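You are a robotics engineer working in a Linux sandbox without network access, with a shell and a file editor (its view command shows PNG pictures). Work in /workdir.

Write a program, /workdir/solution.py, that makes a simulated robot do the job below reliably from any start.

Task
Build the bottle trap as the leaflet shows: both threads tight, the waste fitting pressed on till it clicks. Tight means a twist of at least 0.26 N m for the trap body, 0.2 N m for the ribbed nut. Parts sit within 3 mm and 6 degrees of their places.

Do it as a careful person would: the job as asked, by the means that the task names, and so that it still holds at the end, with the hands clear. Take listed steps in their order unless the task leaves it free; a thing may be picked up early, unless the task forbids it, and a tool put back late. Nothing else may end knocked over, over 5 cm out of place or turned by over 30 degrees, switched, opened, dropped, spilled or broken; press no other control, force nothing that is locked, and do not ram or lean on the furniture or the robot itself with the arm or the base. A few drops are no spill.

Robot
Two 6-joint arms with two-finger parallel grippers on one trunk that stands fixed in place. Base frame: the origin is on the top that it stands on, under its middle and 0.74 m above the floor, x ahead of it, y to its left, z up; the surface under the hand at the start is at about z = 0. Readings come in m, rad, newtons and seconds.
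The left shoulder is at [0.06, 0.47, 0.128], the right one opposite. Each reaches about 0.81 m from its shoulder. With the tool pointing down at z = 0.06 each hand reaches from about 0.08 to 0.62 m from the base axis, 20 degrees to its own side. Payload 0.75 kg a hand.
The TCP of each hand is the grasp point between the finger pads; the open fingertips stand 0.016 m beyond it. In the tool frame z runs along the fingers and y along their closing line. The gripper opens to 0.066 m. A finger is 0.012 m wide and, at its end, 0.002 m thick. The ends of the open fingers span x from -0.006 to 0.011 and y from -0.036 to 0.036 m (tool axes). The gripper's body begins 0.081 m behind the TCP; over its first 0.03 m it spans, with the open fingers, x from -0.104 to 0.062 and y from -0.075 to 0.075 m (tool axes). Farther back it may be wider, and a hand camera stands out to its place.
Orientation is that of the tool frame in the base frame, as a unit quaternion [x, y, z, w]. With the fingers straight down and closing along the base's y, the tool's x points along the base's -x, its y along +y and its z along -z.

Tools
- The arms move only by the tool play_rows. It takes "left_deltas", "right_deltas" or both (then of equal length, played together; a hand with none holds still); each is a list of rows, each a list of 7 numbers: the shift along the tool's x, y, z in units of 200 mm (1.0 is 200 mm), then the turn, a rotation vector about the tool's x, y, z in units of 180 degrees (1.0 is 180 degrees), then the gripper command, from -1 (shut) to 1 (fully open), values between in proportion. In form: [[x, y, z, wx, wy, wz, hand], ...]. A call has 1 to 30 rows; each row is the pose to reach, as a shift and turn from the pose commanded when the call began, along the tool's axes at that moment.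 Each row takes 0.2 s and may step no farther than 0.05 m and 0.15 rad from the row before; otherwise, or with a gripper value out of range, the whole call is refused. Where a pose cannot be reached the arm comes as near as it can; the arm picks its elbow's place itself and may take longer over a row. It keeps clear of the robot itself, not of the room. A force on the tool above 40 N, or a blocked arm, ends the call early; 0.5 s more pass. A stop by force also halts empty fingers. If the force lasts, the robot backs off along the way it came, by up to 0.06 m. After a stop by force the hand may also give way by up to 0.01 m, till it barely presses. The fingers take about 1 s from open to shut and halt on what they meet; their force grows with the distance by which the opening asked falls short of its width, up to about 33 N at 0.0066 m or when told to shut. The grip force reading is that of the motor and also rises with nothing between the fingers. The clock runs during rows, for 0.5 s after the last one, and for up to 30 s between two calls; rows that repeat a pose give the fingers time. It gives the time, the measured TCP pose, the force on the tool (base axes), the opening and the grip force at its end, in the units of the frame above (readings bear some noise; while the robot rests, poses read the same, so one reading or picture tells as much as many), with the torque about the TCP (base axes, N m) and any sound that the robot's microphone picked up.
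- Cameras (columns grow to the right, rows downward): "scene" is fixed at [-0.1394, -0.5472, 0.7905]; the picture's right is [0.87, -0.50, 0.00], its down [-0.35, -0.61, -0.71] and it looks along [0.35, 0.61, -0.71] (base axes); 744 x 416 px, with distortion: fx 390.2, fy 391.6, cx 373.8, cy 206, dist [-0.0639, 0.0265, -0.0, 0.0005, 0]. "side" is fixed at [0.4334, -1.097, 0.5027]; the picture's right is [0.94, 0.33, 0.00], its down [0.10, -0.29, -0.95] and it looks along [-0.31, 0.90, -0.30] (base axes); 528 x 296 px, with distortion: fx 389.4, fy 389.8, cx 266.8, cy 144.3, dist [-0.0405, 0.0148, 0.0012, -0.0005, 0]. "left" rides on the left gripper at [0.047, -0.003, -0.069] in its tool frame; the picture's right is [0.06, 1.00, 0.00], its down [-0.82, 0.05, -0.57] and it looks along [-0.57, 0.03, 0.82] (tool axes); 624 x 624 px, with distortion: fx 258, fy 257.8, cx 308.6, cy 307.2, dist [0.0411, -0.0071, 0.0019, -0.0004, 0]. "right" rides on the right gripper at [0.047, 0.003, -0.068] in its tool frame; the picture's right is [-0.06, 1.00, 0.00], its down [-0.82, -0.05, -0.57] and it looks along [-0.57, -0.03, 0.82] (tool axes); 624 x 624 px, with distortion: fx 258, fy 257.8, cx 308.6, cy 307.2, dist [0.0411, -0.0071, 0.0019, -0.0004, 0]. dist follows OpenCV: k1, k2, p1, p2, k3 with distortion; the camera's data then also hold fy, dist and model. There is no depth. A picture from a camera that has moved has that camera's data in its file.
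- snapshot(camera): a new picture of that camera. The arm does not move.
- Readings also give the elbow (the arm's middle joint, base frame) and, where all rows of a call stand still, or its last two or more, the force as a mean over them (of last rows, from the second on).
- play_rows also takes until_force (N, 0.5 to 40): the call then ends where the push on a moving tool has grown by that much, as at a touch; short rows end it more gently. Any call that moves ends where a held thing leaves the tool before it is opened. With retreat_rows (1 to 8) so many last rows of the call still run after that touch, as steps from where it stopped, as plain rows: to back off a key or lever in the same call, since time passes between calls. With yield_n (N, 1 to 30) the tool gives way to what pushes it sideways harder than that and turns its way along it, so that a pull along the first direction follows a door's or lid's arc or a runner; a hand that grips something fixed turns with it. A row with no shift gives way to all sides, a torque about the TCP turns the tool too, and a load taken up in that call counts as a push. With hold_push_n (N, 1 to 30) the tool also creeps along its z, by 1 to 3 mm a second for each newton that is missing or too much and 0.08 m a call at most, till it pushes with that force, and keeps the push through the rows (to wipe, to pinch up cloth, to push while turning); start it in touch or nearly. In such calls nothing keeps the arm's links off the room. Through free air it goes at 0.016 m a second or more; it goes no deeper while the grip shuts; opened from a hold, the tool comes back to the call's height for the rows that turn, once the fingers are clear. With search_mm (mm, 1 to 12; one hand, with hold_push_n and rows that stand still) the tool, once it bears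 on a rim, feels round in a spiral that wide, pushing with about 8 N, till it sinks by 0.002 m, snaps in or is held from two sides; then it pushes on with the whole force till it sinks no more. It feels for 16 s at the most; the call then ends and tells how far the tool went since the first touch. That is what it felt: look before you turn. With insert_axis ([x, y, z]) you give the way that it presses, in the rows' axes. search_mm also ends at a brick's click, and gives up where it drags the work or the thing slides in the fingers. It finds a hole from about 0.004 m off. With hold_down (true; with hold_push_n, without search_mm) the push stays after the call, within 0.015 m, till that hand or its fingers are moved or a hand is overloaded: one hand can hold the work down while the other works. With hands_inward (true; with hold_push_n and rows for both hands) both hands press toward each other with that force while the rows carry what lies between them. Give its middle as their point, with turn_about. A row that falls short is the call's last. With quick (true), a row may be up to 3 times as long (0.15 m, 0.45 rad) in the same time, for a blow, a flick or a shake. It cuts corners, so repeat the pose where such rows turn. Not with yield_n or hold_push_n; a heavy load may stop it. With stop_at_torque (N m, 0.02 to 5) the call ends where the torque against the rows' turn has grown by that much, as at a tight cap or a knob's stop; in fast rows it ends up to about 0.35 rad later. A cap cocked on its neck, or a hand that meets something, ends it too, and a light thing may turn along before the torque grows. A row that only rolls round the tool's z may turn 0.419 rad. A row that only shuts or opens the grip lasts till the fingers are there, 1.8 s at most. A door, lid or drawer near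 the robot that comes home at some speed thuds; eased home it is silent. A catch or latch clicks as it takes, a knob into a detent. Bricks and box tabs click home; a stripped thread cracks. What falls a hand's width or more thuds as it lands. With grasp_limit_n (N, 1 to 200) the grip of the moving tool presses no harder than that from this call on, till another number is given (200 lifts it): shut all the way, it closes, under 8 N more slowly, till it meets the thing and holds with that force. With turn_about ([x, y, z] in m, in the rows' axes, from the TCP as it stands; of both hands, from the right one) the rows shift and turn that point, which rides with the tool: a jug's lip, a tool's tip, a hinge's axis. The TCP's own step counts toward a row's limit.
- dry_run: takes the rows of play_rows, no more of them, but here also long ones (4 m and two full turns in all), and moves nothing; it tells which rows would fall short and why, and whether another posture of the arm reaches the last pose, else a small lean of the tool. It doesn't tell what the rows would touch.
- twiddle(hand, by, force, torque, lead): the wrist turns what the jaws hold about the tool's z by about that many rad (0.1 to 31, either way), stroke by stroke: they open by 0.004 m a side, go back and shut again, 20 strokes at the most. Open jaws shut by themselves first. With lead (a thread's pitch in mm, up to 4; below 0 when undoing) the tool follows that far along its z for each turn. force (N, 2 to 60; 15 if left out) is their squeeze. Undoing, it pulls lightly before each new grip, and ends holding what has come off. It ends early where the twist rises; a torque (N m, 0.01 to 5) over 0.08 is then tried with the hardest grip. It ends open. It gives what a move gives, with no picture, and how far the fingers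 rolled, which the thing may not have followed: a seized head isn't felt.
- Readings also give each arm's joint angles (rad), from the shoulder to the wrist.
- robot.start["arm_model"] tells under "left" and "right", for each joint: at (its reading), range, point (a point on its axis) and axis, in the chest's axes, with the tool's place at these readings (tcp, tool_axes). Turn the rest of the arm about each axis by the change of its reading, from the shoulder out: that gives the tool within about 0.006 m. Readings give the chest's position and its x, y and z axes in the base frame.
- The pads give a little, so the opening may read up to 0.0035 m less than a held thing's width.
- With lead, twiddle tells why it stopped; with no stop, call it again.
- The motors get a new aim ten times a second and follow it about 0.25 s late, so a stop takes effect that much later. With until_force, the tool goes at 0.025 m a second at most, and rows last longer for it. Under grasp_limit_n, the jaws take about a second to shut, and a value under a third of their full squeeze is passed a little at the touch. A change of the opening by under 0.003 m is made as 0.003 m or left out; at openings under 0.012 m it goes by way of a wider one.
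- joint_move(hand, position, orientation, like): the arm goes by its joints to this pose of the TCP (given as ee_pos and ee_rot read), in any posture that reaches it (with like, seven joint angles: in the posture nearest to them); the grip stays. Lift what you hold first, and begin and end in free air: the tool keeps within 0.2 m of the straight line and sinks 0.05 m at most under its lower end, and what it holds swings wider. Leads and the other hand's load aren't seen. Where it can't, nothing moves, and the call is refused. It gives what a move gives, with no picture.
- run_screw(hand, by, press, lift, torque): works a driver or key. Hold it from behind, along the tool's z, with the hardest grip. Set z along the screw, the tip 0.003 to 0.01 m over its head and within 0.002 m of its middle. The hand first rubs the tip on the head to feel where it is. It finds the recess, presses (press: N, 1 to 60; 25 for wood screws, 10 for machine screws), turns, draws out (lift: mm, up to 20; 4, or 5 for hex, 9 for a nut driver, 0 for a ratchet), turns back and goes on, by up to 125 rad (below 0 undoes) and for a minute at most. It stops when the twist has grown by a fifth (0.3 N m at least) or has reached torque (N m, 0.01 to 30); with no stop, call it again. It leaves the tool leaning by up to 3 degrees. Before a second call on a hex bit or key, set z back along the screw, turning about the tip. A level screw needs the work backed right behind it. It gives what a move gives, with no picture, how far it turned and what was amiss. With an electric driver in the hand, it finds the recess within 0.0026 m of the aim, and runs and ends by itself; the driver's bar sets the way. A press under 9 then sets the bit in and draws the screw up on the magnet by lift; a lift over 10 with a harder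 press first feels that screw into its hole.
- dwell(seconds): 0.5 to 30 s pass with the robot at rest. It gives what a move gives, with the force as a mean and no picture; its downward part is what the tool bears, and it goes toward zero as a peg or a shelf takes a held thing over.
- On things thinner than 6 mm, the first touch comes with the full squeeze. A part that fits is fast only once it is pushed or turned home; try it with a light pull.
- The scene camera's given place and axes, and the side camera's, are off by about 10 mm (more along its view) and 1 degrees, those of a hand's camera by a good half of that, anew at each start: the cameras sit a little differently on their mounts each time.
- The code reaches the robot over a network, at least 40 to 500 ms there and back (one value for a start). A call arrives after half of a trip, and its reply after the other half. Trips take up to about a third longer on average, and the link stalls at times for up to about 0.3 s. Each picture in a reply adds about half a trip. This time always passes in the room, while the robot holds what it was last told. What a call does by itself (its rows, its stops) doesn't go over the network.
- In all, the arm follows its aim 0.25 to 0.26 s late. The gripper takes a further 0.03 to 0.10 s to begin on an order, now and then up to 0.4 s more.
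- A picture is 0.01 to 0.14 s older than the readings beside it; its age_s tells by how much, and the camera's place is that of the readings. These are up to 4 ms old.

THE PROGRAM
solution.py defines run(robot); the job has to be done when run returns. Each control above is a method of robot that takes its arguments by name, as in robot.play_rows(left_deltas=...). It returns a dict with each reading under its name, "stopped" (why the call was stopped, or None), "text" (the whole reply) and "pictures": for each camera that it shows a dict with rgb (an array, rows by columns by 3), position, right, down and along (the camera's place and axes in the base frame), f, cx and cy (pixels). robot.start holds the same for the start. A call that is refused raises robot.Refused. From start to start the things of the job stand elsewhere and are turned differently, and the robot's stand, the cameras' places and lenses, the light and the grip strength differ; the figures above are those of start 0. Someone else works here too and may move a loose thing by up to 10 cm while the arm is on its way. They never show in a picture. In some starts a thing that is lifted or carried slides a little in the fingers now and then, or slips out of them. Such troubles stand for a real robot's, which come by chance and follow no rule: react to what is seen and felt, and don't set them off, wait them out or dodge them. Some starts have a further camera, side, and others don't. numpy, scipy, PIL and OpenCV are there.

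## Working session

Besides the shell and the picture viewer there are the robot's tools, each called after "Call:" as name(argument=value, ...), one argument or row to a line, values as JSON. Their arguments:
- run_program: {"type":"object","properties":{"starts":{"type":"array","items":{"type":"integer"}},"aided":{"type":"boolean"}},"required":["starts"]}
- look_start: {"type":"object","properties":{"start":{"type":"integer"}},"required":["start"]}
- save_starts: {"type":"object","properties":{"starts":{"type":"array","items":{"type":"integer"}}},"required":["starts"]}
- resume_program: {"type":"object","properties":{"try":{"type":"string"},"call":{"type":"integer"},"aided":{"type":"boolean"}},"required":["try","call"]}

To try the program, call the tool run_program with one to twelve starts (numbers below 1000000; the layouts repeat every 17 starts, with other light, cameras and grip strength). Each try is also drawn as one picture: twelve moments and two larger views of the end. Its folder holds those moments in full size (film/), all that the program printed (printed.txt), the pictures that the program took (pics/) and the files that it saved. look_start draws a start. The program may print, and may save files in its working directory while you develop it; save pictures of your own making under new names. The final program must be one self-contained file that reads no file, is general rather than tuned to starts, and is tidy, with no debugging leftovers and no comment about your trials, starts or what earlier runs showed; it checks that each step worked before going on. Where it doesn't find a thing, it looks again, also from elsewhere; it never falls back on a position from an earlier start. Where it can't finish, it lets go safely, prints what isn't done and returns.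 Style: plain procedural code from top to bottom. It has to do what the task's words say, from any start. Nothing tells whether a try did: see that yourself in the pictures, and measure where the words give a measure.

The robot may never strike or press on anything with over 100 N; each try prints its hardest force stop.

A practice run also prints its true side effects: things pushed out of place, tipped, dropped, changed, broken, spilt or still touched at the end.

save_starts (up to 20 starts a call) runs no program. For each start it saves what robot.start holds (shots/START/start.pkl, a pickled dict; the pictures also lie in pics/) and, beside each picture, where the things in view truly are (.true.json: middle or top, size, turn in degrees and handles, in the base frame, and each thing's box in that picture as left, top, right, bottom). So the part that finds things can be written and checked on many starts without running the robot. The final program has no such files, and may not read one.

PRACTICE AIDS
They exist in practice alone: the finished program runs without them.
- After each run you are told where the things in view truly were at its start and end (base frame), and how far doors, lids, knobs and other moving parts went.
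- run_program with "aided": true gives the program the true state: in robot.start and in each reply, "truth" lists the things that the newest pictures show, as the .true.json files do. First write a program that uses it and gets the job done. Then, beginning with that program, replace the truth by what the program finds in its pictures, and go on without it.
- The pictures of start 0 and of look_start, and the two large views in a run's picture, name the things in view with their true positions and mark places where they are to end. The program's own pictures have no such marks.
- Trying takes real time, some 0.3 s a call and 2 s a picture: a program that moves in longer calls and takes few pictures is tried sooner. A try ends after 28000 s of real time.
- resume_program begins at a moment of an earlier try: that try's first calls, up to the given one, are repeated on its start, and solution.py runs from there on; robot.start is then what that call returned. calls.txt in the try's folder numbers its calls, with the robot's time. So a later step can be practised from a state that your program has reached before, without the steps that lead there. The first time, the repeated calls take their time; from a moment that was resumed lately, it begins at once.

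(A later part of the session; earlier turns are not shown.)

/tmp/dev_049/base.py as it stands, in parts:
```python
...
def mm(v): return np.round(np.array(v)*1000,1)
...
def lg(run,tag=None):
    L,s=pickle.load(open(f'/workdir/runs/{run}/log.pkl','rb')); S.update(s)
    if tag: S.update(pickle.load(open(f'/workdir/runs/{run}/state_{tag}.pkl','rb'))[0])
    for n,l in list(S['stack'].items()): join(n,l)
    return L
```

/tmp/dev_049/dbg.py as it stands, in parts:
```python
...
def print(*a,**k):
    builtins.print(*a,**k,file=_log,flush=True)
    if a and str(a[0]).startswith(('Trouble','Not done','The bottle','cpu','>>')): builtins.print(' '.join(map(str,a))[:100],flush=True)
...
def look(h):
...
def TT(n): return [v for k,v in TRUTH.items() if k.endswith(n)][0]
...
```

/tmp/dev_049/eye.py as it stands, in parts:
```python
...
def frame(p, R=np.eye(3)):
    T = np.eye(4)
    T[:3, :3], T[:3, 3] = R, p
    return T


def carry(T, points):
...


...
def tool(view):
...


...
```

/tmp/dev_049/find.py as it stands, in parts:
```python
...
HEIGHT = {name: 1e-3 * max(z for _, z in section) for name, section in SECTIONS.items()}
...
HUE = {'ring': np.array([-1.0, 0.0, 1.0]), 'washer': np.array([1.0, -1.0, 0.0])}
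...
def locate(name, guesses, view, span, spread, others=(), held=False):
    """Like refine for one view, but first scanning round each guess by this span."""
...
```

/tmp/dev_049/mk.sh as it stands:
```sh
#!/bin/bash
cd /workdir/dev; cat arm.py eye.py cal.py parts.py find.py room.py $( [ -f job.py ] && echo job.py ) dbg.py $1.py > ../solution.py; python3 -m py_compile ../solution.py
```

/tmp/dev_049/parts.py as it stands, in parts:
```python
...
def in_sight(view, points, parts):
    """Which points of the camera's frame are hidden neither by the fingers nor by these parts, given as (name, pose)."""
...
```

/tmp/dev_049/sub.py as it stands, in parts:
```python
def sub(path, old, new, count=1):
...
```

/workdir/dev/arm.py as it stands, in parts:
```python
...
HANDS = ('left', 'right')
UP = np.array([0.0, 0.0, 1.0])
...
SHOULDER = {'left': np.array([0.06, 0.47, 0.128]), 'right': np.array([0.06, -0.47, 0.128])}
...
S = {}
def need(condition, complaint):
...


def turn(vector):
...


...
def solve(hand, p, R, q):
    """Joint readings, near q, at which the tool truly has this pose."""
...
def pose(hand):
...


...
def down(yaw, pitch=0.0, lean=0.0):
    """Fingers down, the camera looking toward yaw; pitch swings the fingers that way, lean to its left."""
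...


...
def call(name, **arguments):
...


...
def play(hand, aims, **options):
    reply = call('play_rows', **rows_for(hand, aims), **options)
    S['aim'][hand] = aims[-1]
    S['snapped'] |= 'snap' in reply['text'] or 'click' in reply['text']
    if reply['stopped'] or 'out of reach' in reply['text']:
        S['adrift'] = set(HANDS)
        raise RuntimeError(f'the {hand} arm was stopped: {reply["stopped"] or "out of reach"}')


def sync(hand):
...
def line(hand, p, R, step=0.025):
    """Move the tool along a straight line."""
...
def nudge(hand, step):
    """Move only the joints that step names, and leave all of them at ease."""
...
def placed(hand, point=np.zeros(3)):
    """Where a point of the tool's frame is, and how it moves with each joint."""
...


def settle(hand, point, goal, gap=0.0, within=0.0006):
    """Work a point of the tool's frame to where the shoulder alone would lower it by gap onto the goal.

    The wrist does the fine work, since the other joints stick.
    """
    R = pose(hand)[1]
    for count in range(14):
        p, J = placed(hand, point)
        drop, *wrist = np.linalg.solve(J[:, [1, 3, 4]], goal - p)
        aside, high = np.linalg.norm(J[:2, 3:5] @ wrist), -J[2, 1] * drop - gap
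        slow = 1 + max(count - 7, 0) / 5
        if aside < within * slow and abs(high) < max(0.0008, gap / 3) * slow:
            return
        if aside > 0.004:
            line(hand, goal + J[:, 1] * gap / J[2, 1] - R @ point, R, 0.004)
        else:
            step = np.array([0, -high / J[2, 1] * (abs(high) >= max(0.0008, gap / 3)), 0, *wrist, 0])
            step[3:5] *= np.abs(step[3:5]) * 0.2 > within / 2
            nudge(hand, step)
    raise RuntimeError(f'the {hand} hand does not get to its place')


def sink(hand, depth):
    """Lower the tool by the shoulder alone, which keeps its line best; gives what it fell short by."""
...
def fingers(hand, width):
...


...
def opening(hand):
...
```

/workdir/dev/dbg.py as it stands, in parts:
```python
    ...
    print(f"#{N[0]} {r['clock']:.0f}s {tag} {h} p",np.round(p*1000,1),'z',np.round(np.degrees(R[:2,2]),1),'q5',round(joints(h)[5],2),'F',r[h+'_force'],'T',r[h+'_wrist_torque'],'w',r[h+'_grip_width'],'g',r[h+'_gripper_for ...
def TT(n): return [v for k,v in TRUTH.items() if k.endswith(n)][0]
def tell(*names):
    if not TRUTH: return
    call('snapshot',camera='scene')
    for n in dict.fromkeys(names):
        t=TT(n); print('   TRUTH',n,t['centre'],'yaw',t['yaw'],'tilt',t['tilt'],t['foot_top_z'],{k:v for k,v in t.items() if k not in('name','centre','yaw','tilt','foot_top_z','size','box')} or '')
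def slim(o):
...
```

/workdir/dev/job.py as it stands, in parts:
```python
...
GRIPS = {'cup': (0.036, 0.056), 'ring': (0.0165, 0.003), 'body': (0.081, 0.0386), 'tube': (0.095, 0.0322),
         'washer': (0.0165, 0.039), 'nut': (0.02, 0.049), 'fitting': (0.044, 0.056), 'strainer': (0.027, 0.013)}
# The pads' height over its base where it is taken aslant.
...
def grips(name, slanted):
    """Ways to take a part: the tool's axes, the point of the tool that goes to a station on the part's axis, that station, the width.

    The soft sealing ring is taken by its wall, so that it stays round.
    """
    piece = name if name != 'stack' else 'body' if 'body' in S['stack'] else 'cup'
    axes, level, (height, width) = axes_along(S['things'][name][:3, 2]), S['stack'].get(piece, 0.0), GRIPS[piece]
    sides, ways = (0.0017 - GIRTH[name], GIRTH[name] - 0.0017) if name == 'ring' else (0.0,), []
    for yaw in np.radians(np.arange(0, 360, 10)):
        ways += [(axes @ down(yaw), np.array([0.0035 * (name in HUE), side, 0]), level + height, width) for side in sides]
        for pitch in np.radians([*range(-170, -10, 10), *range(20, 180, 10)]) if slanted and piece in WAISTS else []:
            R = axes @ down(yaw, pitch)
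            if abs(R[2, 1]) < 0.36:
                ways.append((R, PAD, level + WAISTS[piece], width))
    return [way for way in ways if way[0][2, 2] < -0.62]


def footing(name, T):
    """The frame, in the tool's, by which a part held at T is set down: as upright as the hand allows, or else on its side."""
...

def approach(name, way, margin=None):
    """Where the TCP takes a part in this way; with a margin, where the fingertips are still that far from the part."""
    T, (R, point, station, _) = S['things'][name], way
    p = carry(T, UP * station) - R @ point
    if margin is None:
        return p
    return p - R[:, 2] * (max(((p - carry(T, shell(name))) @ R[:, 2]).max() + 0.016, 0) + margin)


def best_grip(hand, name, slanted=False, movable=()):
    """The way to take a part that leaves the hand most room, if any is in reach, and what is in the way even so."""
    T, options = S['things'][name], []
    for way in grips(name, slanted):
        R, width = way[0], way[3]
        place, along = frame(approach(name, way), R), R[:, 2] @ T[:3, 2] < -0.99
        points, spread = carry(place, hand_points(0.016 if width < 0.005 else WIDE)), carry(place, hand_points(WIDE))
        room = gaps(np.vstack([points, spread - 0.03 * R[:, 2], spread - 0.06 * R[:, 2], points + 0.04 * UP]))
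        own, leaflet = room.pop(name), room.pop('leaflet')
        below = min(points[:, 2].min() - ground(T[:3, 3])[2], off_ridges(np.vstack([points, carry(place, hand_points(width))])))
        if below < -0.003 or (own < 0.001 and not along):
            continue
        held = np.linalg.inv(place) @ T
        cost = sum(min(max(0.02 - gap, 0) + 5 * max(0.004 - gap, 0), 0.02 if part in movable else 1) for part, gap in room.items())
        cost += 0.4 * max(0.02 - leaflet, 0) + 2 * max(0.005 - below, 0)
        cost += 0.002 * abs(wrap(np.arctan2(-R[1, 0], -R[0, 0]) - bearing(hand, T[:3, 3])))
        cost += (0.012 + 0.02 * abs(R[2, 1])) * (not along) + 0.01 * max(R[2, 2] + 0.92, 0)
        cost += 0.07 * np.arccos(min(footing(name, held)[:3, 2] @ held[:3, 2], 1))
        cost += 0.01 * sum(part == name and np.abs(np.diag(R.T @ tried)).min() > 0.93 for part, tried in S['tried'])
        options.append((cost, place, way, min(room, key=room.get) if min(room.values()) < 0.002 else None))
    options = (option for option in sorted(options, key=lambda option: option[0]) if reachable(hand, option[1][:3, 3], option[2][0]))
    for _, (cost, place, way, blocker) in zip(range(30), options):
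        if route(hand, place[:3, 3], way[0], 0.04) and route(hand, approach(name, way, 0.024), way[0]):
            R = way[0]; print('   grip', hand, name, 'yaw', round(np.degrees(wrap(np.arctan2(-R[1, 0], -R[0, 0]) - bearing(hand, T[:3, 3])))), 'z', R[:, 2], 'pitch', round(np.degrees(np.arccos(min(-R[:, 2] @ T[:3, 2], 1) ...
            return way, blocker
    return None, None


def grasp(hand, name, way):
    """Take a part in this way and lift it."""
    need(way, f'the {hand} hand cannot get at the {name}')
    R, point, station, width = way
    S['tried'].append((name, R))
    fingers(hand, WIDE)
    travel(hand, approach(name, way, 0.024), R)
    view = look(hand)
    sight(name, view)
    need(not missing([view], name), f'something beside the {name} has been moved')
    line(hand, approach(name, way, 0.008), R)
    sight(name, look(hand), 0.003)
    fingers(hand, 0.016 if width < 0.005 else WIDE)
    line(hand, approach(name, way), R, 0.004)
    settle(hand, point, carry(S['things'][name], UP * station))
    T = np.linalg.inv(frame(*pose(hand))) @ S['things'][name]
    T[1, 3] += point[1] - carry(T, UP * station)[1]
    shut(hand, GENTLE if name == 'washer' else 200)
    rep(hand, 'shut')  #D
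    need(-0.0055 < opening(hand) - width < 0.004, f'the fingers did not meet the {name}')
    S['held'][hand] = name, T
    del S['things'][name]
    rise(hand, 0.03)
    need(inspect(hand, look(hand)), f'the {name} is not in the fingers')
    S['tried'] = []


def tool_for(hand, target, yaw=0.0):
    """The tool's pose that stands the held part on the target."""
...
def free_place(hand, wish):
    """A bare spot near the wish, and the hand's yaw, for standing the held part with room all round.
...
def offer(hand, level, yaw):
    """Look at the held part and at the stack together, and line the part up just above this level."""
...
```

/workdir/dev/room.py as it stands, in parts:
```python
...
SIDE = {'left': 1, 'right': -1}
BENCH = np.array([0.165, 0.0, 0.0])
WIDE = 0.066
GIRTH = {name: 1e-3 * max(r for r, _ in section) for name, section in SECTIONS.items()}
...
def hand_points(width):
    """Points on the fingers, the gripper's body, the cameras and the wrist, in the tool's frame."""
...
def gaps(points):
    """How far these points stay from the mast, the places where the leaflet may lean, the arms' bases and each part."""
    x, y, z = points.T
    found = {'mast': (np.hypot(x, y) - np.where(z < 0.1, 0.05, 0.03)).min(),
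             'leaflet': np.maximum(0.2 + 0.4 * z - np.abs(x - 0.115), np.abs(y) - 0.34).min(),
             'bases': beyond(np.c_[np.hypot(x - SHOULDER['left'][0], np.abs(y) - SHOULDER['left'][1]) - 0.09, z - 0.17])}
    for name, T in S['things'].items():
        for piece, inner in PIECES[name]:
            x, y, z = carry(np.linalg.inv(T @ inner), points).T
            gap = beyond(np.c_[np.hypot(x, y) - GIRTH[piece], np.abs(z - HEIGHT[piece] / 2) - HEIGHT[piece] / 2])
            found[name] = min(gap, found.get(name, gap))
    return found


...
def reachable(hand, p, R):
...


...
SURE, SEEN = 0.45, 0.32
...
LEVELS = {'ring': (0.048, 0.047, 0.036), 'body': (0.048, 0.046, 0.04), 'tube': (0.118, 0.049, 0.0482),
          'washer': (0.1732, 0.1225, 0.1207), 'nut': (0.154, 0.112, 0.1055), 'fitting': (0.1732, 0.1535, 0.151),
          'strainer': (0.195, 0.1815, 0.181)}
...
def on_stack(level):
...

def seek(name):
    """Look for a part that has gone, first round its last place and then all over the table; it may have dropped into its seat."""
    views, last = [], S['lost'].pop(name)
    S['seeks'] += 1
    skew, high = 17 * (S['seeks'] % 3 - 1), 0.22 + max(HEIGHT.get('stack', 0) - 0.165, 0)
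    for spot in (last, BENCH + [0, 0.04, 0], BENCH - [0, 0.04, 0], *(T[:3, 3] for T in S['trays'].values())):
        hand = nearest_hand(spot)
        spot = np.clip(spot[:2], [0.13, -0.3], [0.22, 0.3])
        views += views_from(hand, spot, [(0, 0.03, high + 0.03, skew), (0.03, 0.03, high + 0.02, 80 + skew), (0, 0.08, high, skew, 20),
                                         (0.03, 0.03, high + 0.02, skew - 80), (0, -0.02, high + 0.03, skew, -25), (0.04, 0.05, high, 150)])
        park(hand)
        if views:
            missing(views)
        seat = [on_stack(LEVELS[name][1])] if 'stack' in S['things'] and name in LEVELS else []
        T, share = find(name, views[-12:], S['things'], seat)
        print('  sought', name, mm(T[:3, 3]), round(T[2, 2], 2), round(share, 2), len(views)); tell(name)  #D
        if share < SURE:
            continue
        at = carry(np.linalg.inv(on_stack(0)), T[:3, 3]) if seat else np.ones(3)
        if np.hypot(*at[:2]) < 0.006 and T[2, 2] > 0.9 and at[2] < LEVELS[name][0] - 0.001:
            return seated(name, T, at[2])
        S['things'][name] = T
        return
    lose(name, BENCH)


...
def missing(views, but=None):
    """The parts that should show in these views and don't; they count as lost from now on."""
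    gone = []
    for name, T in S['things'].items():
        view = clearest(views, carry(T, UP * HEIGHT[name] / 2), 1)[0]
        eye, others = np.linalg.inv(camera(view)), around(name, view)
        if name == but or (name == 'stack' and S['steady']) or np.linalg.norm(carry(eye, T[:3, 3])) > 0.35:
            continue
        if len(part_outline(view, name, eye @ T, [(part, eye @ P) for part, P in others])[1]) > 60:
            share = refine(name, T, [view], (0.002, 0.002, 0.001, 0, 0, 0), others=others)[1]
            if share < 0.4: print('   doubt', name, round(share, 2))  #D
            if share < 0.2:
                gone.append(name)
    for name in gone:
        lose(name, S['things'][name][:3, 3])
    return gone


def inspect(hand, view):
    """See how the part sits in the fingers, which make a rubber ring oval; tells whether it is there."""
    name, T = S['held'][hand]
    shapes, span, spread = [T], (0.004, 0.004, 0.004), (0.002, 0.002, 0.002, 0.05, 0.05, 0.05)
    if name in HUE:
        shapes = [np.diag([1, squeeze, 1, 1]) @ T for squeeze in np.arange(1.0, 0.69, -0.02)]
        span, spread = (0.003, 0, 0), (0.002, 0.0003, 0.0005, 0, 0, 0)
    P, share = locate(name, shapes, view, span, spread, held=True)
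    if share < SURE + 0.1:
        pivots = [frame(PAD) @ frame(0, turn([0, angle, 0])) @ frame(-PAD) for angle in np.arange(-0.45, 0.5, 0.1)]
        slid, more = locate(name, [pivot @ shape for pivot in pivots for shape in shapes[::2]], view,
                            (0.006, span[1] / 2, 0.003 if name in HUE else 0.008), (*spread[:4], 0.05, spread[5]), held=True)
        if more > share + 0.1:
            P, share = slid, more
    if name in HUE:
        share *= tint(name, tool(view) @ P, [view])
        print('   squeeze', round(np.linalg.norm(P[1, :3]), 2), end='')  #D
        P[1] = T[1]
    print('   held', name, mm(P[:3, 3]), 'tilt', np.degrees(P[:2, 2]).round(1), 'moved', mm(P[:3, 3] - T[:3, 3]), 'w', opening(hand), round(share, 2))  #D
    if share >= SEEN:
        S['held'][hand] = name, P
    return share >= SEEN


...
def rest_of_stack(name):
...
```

```bash
cat > /tmp/ed4.py <<'E'
from sub import *
sub('arm.py',"""        S['adrift'] = set(HANDS)
        raise""","""        S['adrift'] = set(HANDS)
        if 'left the tool' in reply['text'] and hand in S['held']:
            S['lost'][S['held'].pop(hand)[0]] = pose(hand)[0]
        raise""")
sub('arm.py',"slow = 1 + max(count - 7, 0) / 5","slow = 1 + max(count - 6, 0) / 2.5")
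sub('room.py',"views, last = [], S['lost'].pop(name)","views, last = [], S['lost'][name]")
sub('room.py',"""        if share < SURE:
            continue
        at =""","""        if share < SURE:
            continue
        del S['lost'][name]
        at =""")
sub('room.py',"np.abs(y) - SHOULDER['left'][1]) - 0.09, z - 0.17])}","np.abs(y) - SHOULDER['left'][1]) - 0.09 - 0.02 * (z < 0.04), z - 0.17])}")
sub('room.py',"""        if name == but or (name == 'stack' and S['steady']) or np.linalg.norm(carry(eye, T[:3, 3])) > 0.35:
            continue
""","""        middle = carry(eye @ T, UP[None] * HEIGHT[name] / 2)
        if name == but or (name == 'stack' and S['steady']) or np.linalg.norm(middle) > 0.35 or not in_sight(view, middle, [])[0]:
            continue
""")
sub('room.py',"if more > share + 0.1:","if more > max(share + 0.1, SURE):")
sub('job.py',"'nut': (0.02, 0.049)","'nut': (0.026, 0.049)")
sub('job.py',"""        for pitch in np.radians([*range(-170""","""        if slanted and name in HUE:
            ways.append((axes @ down(yaw, 0, np.pi / 2), np.array([0.0035, 0, GIRTH[name] + 0.011]), HEIGHT[name] / 2, HEIGHT[name]))
        for pitch in np.radians([*range(-170""")
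sub('job.py',"The soft sealing ring is taken by its wall, so that it stays round.","The soft sealing ring is taken by its wall, so that it stays round; a rubber ring that stands on edge, by its faces.")
sub('job.py',"""def approach(""",'''def gape(name, width):
    return width + 0.013 if name in HUE else WIDE


def approach(''')
sub('job.py',"hand_points(0.016 if width < 0.005 else WIDE)","hand_points(gape(name, width))")
sub('job.py',"fingers(hand, 0.016 if width < 0.005 else WIDE)","fingers(hand, gape(name, width))")
sub('job.py',"if below < -0.003 or (own < 0.001 and not along):","if below < -0.003 or (own < 0.001 and not along and name not in HUE):")
sub('job.py',"+ 2 * max(0.005 - below, 0)","+ 2 * max(0.005 - below, 0) + 10 * max(-below, 0)")
sub('job.py',"""    T[1, 3] += point[1] - carry(T, UP * station)[1]
""","""    centred = carry(T, UP * station) * [1, 0, 1] + point * [0, 1, 0]
    T = frame(centred, turn(T[1, 2] * np.cross([0, 1, 0], T[:3, 2])) @ T[:3, :3]) @ frame(-UP * station)
""")
sub('job.py',"need(-0.0055 < opening(hand) - width < 0.004,","need(-0.0075 < opening(hand) - width < 0.004,")
sub('job.py',"need(inspect(hand, look(hand)), f'the {name} is not in the fingers')\n    S['tried']","need(inspect(hand, look(hand)) or opening(hand) > 0.0015, f'the {name} is not in the fingers')\n    S['tried']")
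sub('dbg.py',"        t=TT(n); print(","        t=TT('cup' if n=='stack' else n); print(")
sub('dbg.py',"def TT(n): return [v for k,v in TRUTH.items() if k.endswith(n)][0]","def TT(n): return ([v for k,v in TRUTH.items() if k.endswith(n)]+[dict(centre=[0,0,0],yaw=0,tilt=0,foot_top_z=0)])[0]")
E
cd /workdir/dev; PYTHONPATH=. python3 /tmp/ed4.py
cat > e2.py <<'E'

PATIENCE=22
_insert=insert
def slide(hand, spot):
    p, J = placed(hand, S['held'][hand][1][:3, 3])
    nudge(hand, np.r_[0, 0, 0, np.linalg.solve(J[:2, 3:5], (spot - p)[:2]), 0])
def insert(hand):
    name=S['held'][hand][0]
    if name!='washer': return _insert(hand)
    entry,rest,_=LEVELS[name]; yaw=SIDE[hand]*np.pi/2
    def at(): return placed(hand,S['held'][hand][1][:3,3])[0]
    while True:
        k=S['k']=S.get('k',-1)+1
        rng=np.random.default_rng(int(S['now']['clock']*1000))
        variant,size=[('straight',0),('hook_y',1.2),('hook_x',1.2),('straight',0.7)][k%4] if k<12 else ('hook_y',0)
        offer(hand,entry,yaw)
        view=look(hand); T=S['held'][hand][1]; R=pose(hand)[1]
        G=on_stack(S['stack']['tube'])
        P,share=locate('tube',[G],view,(0.002,0.002,0),(0.001,0.001,0.0003,0,0,0),rest_of_stack('tube')+[('washer',tool(view)@T)])
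        inspect(hand,view); T=S['held'][hand][1]
        a=rng.uniform(0,2*np.pi); err=size*1e-3*np.array([np.cos(a),np.sin(a),0])
        top=on_stack(entry)[:3,3]+(P-G)[:3,3]*[1,1,0]
        goal=top+R@err
        d={'straight':np.zeros(3),'hook_y':R[:,1]*np.sign(rng.normal()),'hook_x':R[:,0]*np.sign(rng.normal())}[variant]*0.0013
        settle(hand,T[:3,3],goal+d,0.003,0.0003)
        trace=[]
        def note(): trace.append(list(map(float,mm((at()-top)@R))))
        note()
        if variant!='straight':
            sink(hand,at()[2]-top[2]+0.002); note()
            slide(hand,goal-d); note()
            sink(hand,at()[2]-top[2]+0.005); note()
            slide(hand,goal); note()
        else:
            sink(hand,at()[2]-top[2]+0.002); note()
        sink(hand,at()[2]-top[2]+0.011); note()
        call('snapshot',camera=hand); t=TT('washer'); ok=t['centre'][2]<0.1695 and t['tilt']<9
        print('TRIAL',k,variant,size,'ok' if ok else 'FAIL','z',t['centre'][2],'tilt',t['tilt'],'second',mm((P-G)[:3,3]@R),round(share,2),'err',mm(err[:2]),'d',mm(d@R)[:2],'w',opening(hand),'trace',trace)
        if k>=12 and ok:
            line(hand,*tool_for(hand,on_stack(rest),yaw),0.004); return
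        line(hand,*tool_for(hand,on_stack(HEIGHT['stack']+0.014),yaw),0.004)
        need(ok,'trial failed')
E
cd ..; dev/mk.sh e2; cat > /tmp/t5.py <<'E'
exec(open('/workdir/dev/base.py').read()); exec(open('/workdir/dev/job.py').read())
def route(hand,p,R,lift=0): return reachable(hand,p,R) and reachable(hand,p+UP*lift,R)
L=lg('051_start65'); S['tried']=[]
for h in HANDS:
    way,b=best_grip(h,'ring',True,GRIPS); R,pt,st,w=way; T=S['things']['ring']
    H=np.linalg.inv(frame(approach('ring',way),R))@T; print(mm(approach('ring',way)),mm(approach('ring',way,0.008)),H.round(3)); print(footing('ring',H).round(3))
    S['held']={h:('ring',H)}; del S['things']['ring']; sp,yaw=free_place(h,BENCH+[0.06,SIDE[h]*0.1,0]); p,R=tool_for(h,frame(sp),yaw); print(mm(p),R[:,2]); S['held']={}; S['things']['ring']=T
T=frame([0.001,0.0036,0.095],turn([0.03,0.02,0])@down(0)); station=0.095; point=np.zeros(3)
centred = carry(T, UP * station) * [1, 0, 1] + point * [0, 1, 0]
print(T.round(4)); print((frame(centred, turn(T[1, 2] * np.cross([0, 1, 0], T[:3, 2])) @ T[:3, :3]) @ frame(-UP * station)).round(4))
E
python3 /tmp/t5.py
```

```text
   grip left ring yaw -94 z [ 0.03 -0.22 -0.98] pitch 90 cost 100.6 stack
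[161.5 -17.1  66.7] [161.1 -14.3  79.4] [[-0.01  1.   -0.    0.  ]
 [ 0.    0.    1.   -0.  ]
 [ 1.    0.01 -0.    0.04]
 [ 0.    0.    0.    1.  ]]
[[-0.01  1.   -0.    0.  ]
 [ 0.6   0.01  0.8  -0.02]
 [ 0.8   0.01 -0.6   0.05]
 [ 0.    0.    0.    1.  ]]
   place ring [225. 100.   0.] -40 cost -22.9
[195.  105.   42.6] [ 0.77 -0.22 -0.61]
   grip right ring yaw 111 z [ 0.03 -0.22 -0.98] pitch 90 cost 101.2 stack
[161.5 -17.1  66.7] [161.1 -14.3  79.4] [[-0.01  1.   -0.    0.  ]
 [ 0.    0.    1.   -0.  ]
 [ 1.    0.01 -0.    0.04]
 [ 0.    0.    0.    1.  ]]
[[-0.01  1.   -0.    0.  ]
 [ 0.6   0.01  0.8  -0.02]
 [ 0.8   0.01 -0.6   0.05]
 [ 0.    0.    0.    1.  ]]
   place ring [ 125. -180.    4.] 40 cost -14.6
[ 150.2 -163.    46.6] [-0.71 -0.37 -0.61]
[[-1.    0.   -0.02  0.  ]
 [-0.    1.    0.03  0.  ]
 [ 0.02  0.03 -1.    0.1 ]
 [ 0.    0.    0.    1.  ]]
[[-1.   -0.   -0.02  0.  ]
 [-0.    1.    0.   -0.  ]
 [ 0.02  0.   -1.    0.1 ]
 [ 0.    0.    0.    1.  ]]
```

```bash
cd /workdir; ls; ls dev; wc -l dev/*.py solution.py; cat dev/e2.py; cat dev/mk.sh; ls runs | tail -20
```

```text
__pycache__
dev
pics
runs
shots
solution.py
start0
arm.py
base.py
cal.py
cal1.py
cal_0.pkl
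cal_12.pkl
cal_13.pkl
cal_19.pkl
cal_3.pkl
cal_5.pkl
cal_6.pkl
closeups.pkl
dbg.py
e0.py
e1.py
e2.py
e3.py
e4.py
e5.py
e6.py
e7.py
e8.py
eye.py
f1.py
f2.py
f3.py
f4.py
f5.py
f6.py
find.py
job.py
kin0.py
kin1.py
known_12.pkl
lib0.py
lib1.py
mean_12_left.npy
mean_12_right.npy
mean_1_left.npy
mean_1_right.npy
mk.sh
mont.py
off.py
old
p1.py
p2.py
parts.py
plot.py
r1.py
r2.py
r3.py
r4.py
r5.py
raw.pkl
room.py
sec.pkl
sfm.py
show.py
sub.py
t1.py
t2.py
t3.py
t4.py
t5.py
t6.py
   289 dev/arm.py
    24 dev/base.py
    84 dev/cal.py
    45 dev/cal1.py
    69 dev/dbg.py
     1 dev/e0.py
     3 dev/e1.py
    42 dev/e2.py
    20 dev/e3.py
    11 dev/e4.py
    16 dev/e5.py
    23 dev/e6.py
    18 dev/e7.py
     9 dev/e8.py
   153 dev/eye.py
    33 dev/f1.py
    27 dev/f2.py
    10 dev/f3.py
    55 dev/f4.py
    57 dev/f5.py
    28 dev/f6.py
   268 dev/find.py
   585 dev/job.py
    32 dev/kin0.py
    48 dev/kin1.py
    21 dev/lib0.py
   112 dev/lib1.py
    18 dev/mont.py
    24 dev/off.py
    23 dev/p1.py
    13 dev/p2.py
   104 dev/parts.py
    12 dev/plot.py
    19 dev/r1.py
    37 dev/r2.py
    11 dev/r3.py
    14 dev/r4.py
    40 dev/r5.py
   394 dev/room.py
   101 dev/sfm.py
    11 dev/show.py
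    12 dev/sub.py
     8 dev/t1.py
    21 dev/t2.py
     6 dev/t3.py
    25 dev/t4.py
    14 dev/t5.py
    15 dev/t6.py
  1988 solution.py
  4993 total

PATIENCE=22
_insert=insert
def slide(hand, spot):
    p, J = placed(hand, S['held'][hand][1][:3, 3])
    nudge(hand, np.r_[0, 0, 0, np.linalg.solve(J[:2, 3:5], (spot - p)[:2]), 0])
def insert(hand):
    name=S['held'][hand][0]
    if name!='washer': return _insert(hand)
    entry,rest,_=LEVELS[name]; yaw=SIDE[hand]*np.pi/2
    def at(): return placed(hand,S['held'][hand][1][:3,3])[0]
    while True:
        k=S['k']=S.get('k',-1)+1
        rng=np.random.default_rng(int(S['now']['clock']*1000))
        variant,size=[('straight',0),('hook_y',1.2),('hook_x',1.2),('straight',0.7)][k%4] if k<12 else ('hook_y',0)
        offer(hand,entry,yaw)
        view=look(hand); T=S['held'][hand][1]; R=pose(hand)[1]
        G=on_stack(S['stack']['tube'])
        P,share=locate('tube',[G],view,(0.002,0.002,0),(0.001,0.001,0.0003,0,0,0),rest_of_stack('tube')+[('washer',tool(view)@T)])
        inspect(hand,view); T=S['held'][hand][1]
        a=rng.uniform(0,2*np.pi); err=size*1e-3*np.array([np.cos(a),np.sin(a),0])
        top=on_stack(entry)[:3,3]+(P-G)[:3,3]*[1,1,0]
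        goal=top+R@err
        d={'straight':np.zeros(3),'hook_y':R[:,1]*np.sign(rng.normal()),'hook_x':R[:,0]*np.sign(rng.normal())}[variant]*0.0013
        settle(hand,T[:3,3],goal+d,0.003,0.0003)
        trace=[]
        def note(): trace.append(list(map(float,mm((at()-top)@R))))
        note()
        if variant!='straight':
            sink(hand,at()[2]-top[2]+0.002); note()
            slide(hand,goal-d); note()
            sink(hand,at()[2]-top[2]+0.005); note()
            slide(hand,goal); note()
        else:
            sink(hand,at()[2]-top[2]+0.002); note()
        sink(hand,at()[2]-top[2]+0.011); note()
        call('snapshot',camera=hand); t=TT('washer'); ok=t['centre'][2]<0.1695 and t['tilt']<9
        print('TRIAL',k,variant,size,'ok' if ok else 'FAIL','z',t['centre'][2],'tilt',t['tilt'],'second',mm((P-G)[:3,3]@R),round(share,2),'err',mm(err[:2]),'d',mm(d@R)[:2],'w',opening(hand),'trace',trace)
        if k>=12 and ok:
            line(hand,*tool_for(hand,on_stack(rest),yaw),0.004); return
        line(hand,*tool_for(hand,on_stack(HEIGHT['stack']+0.014),yaw),0.004)
        need(ok,'trial failed')
#!/bin/bash
cd /workdir/dev; cat arm.py eye.py cal.py parts.py find.py room.py $( [ -f job.py ] && echo job.py ) dbg.py $1.py > ../solution.py; python3 -m py_compile ../solution.py
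046_start47
047_start36
048_start36
049_start36
050_start52
050_start54
050_start57
050_start60
051_start61
051_start62
051_start63
051_start64
051_start65
051_start66
051_start67
051_start68
051_start70
051_start71
051_start73
051_start76
```

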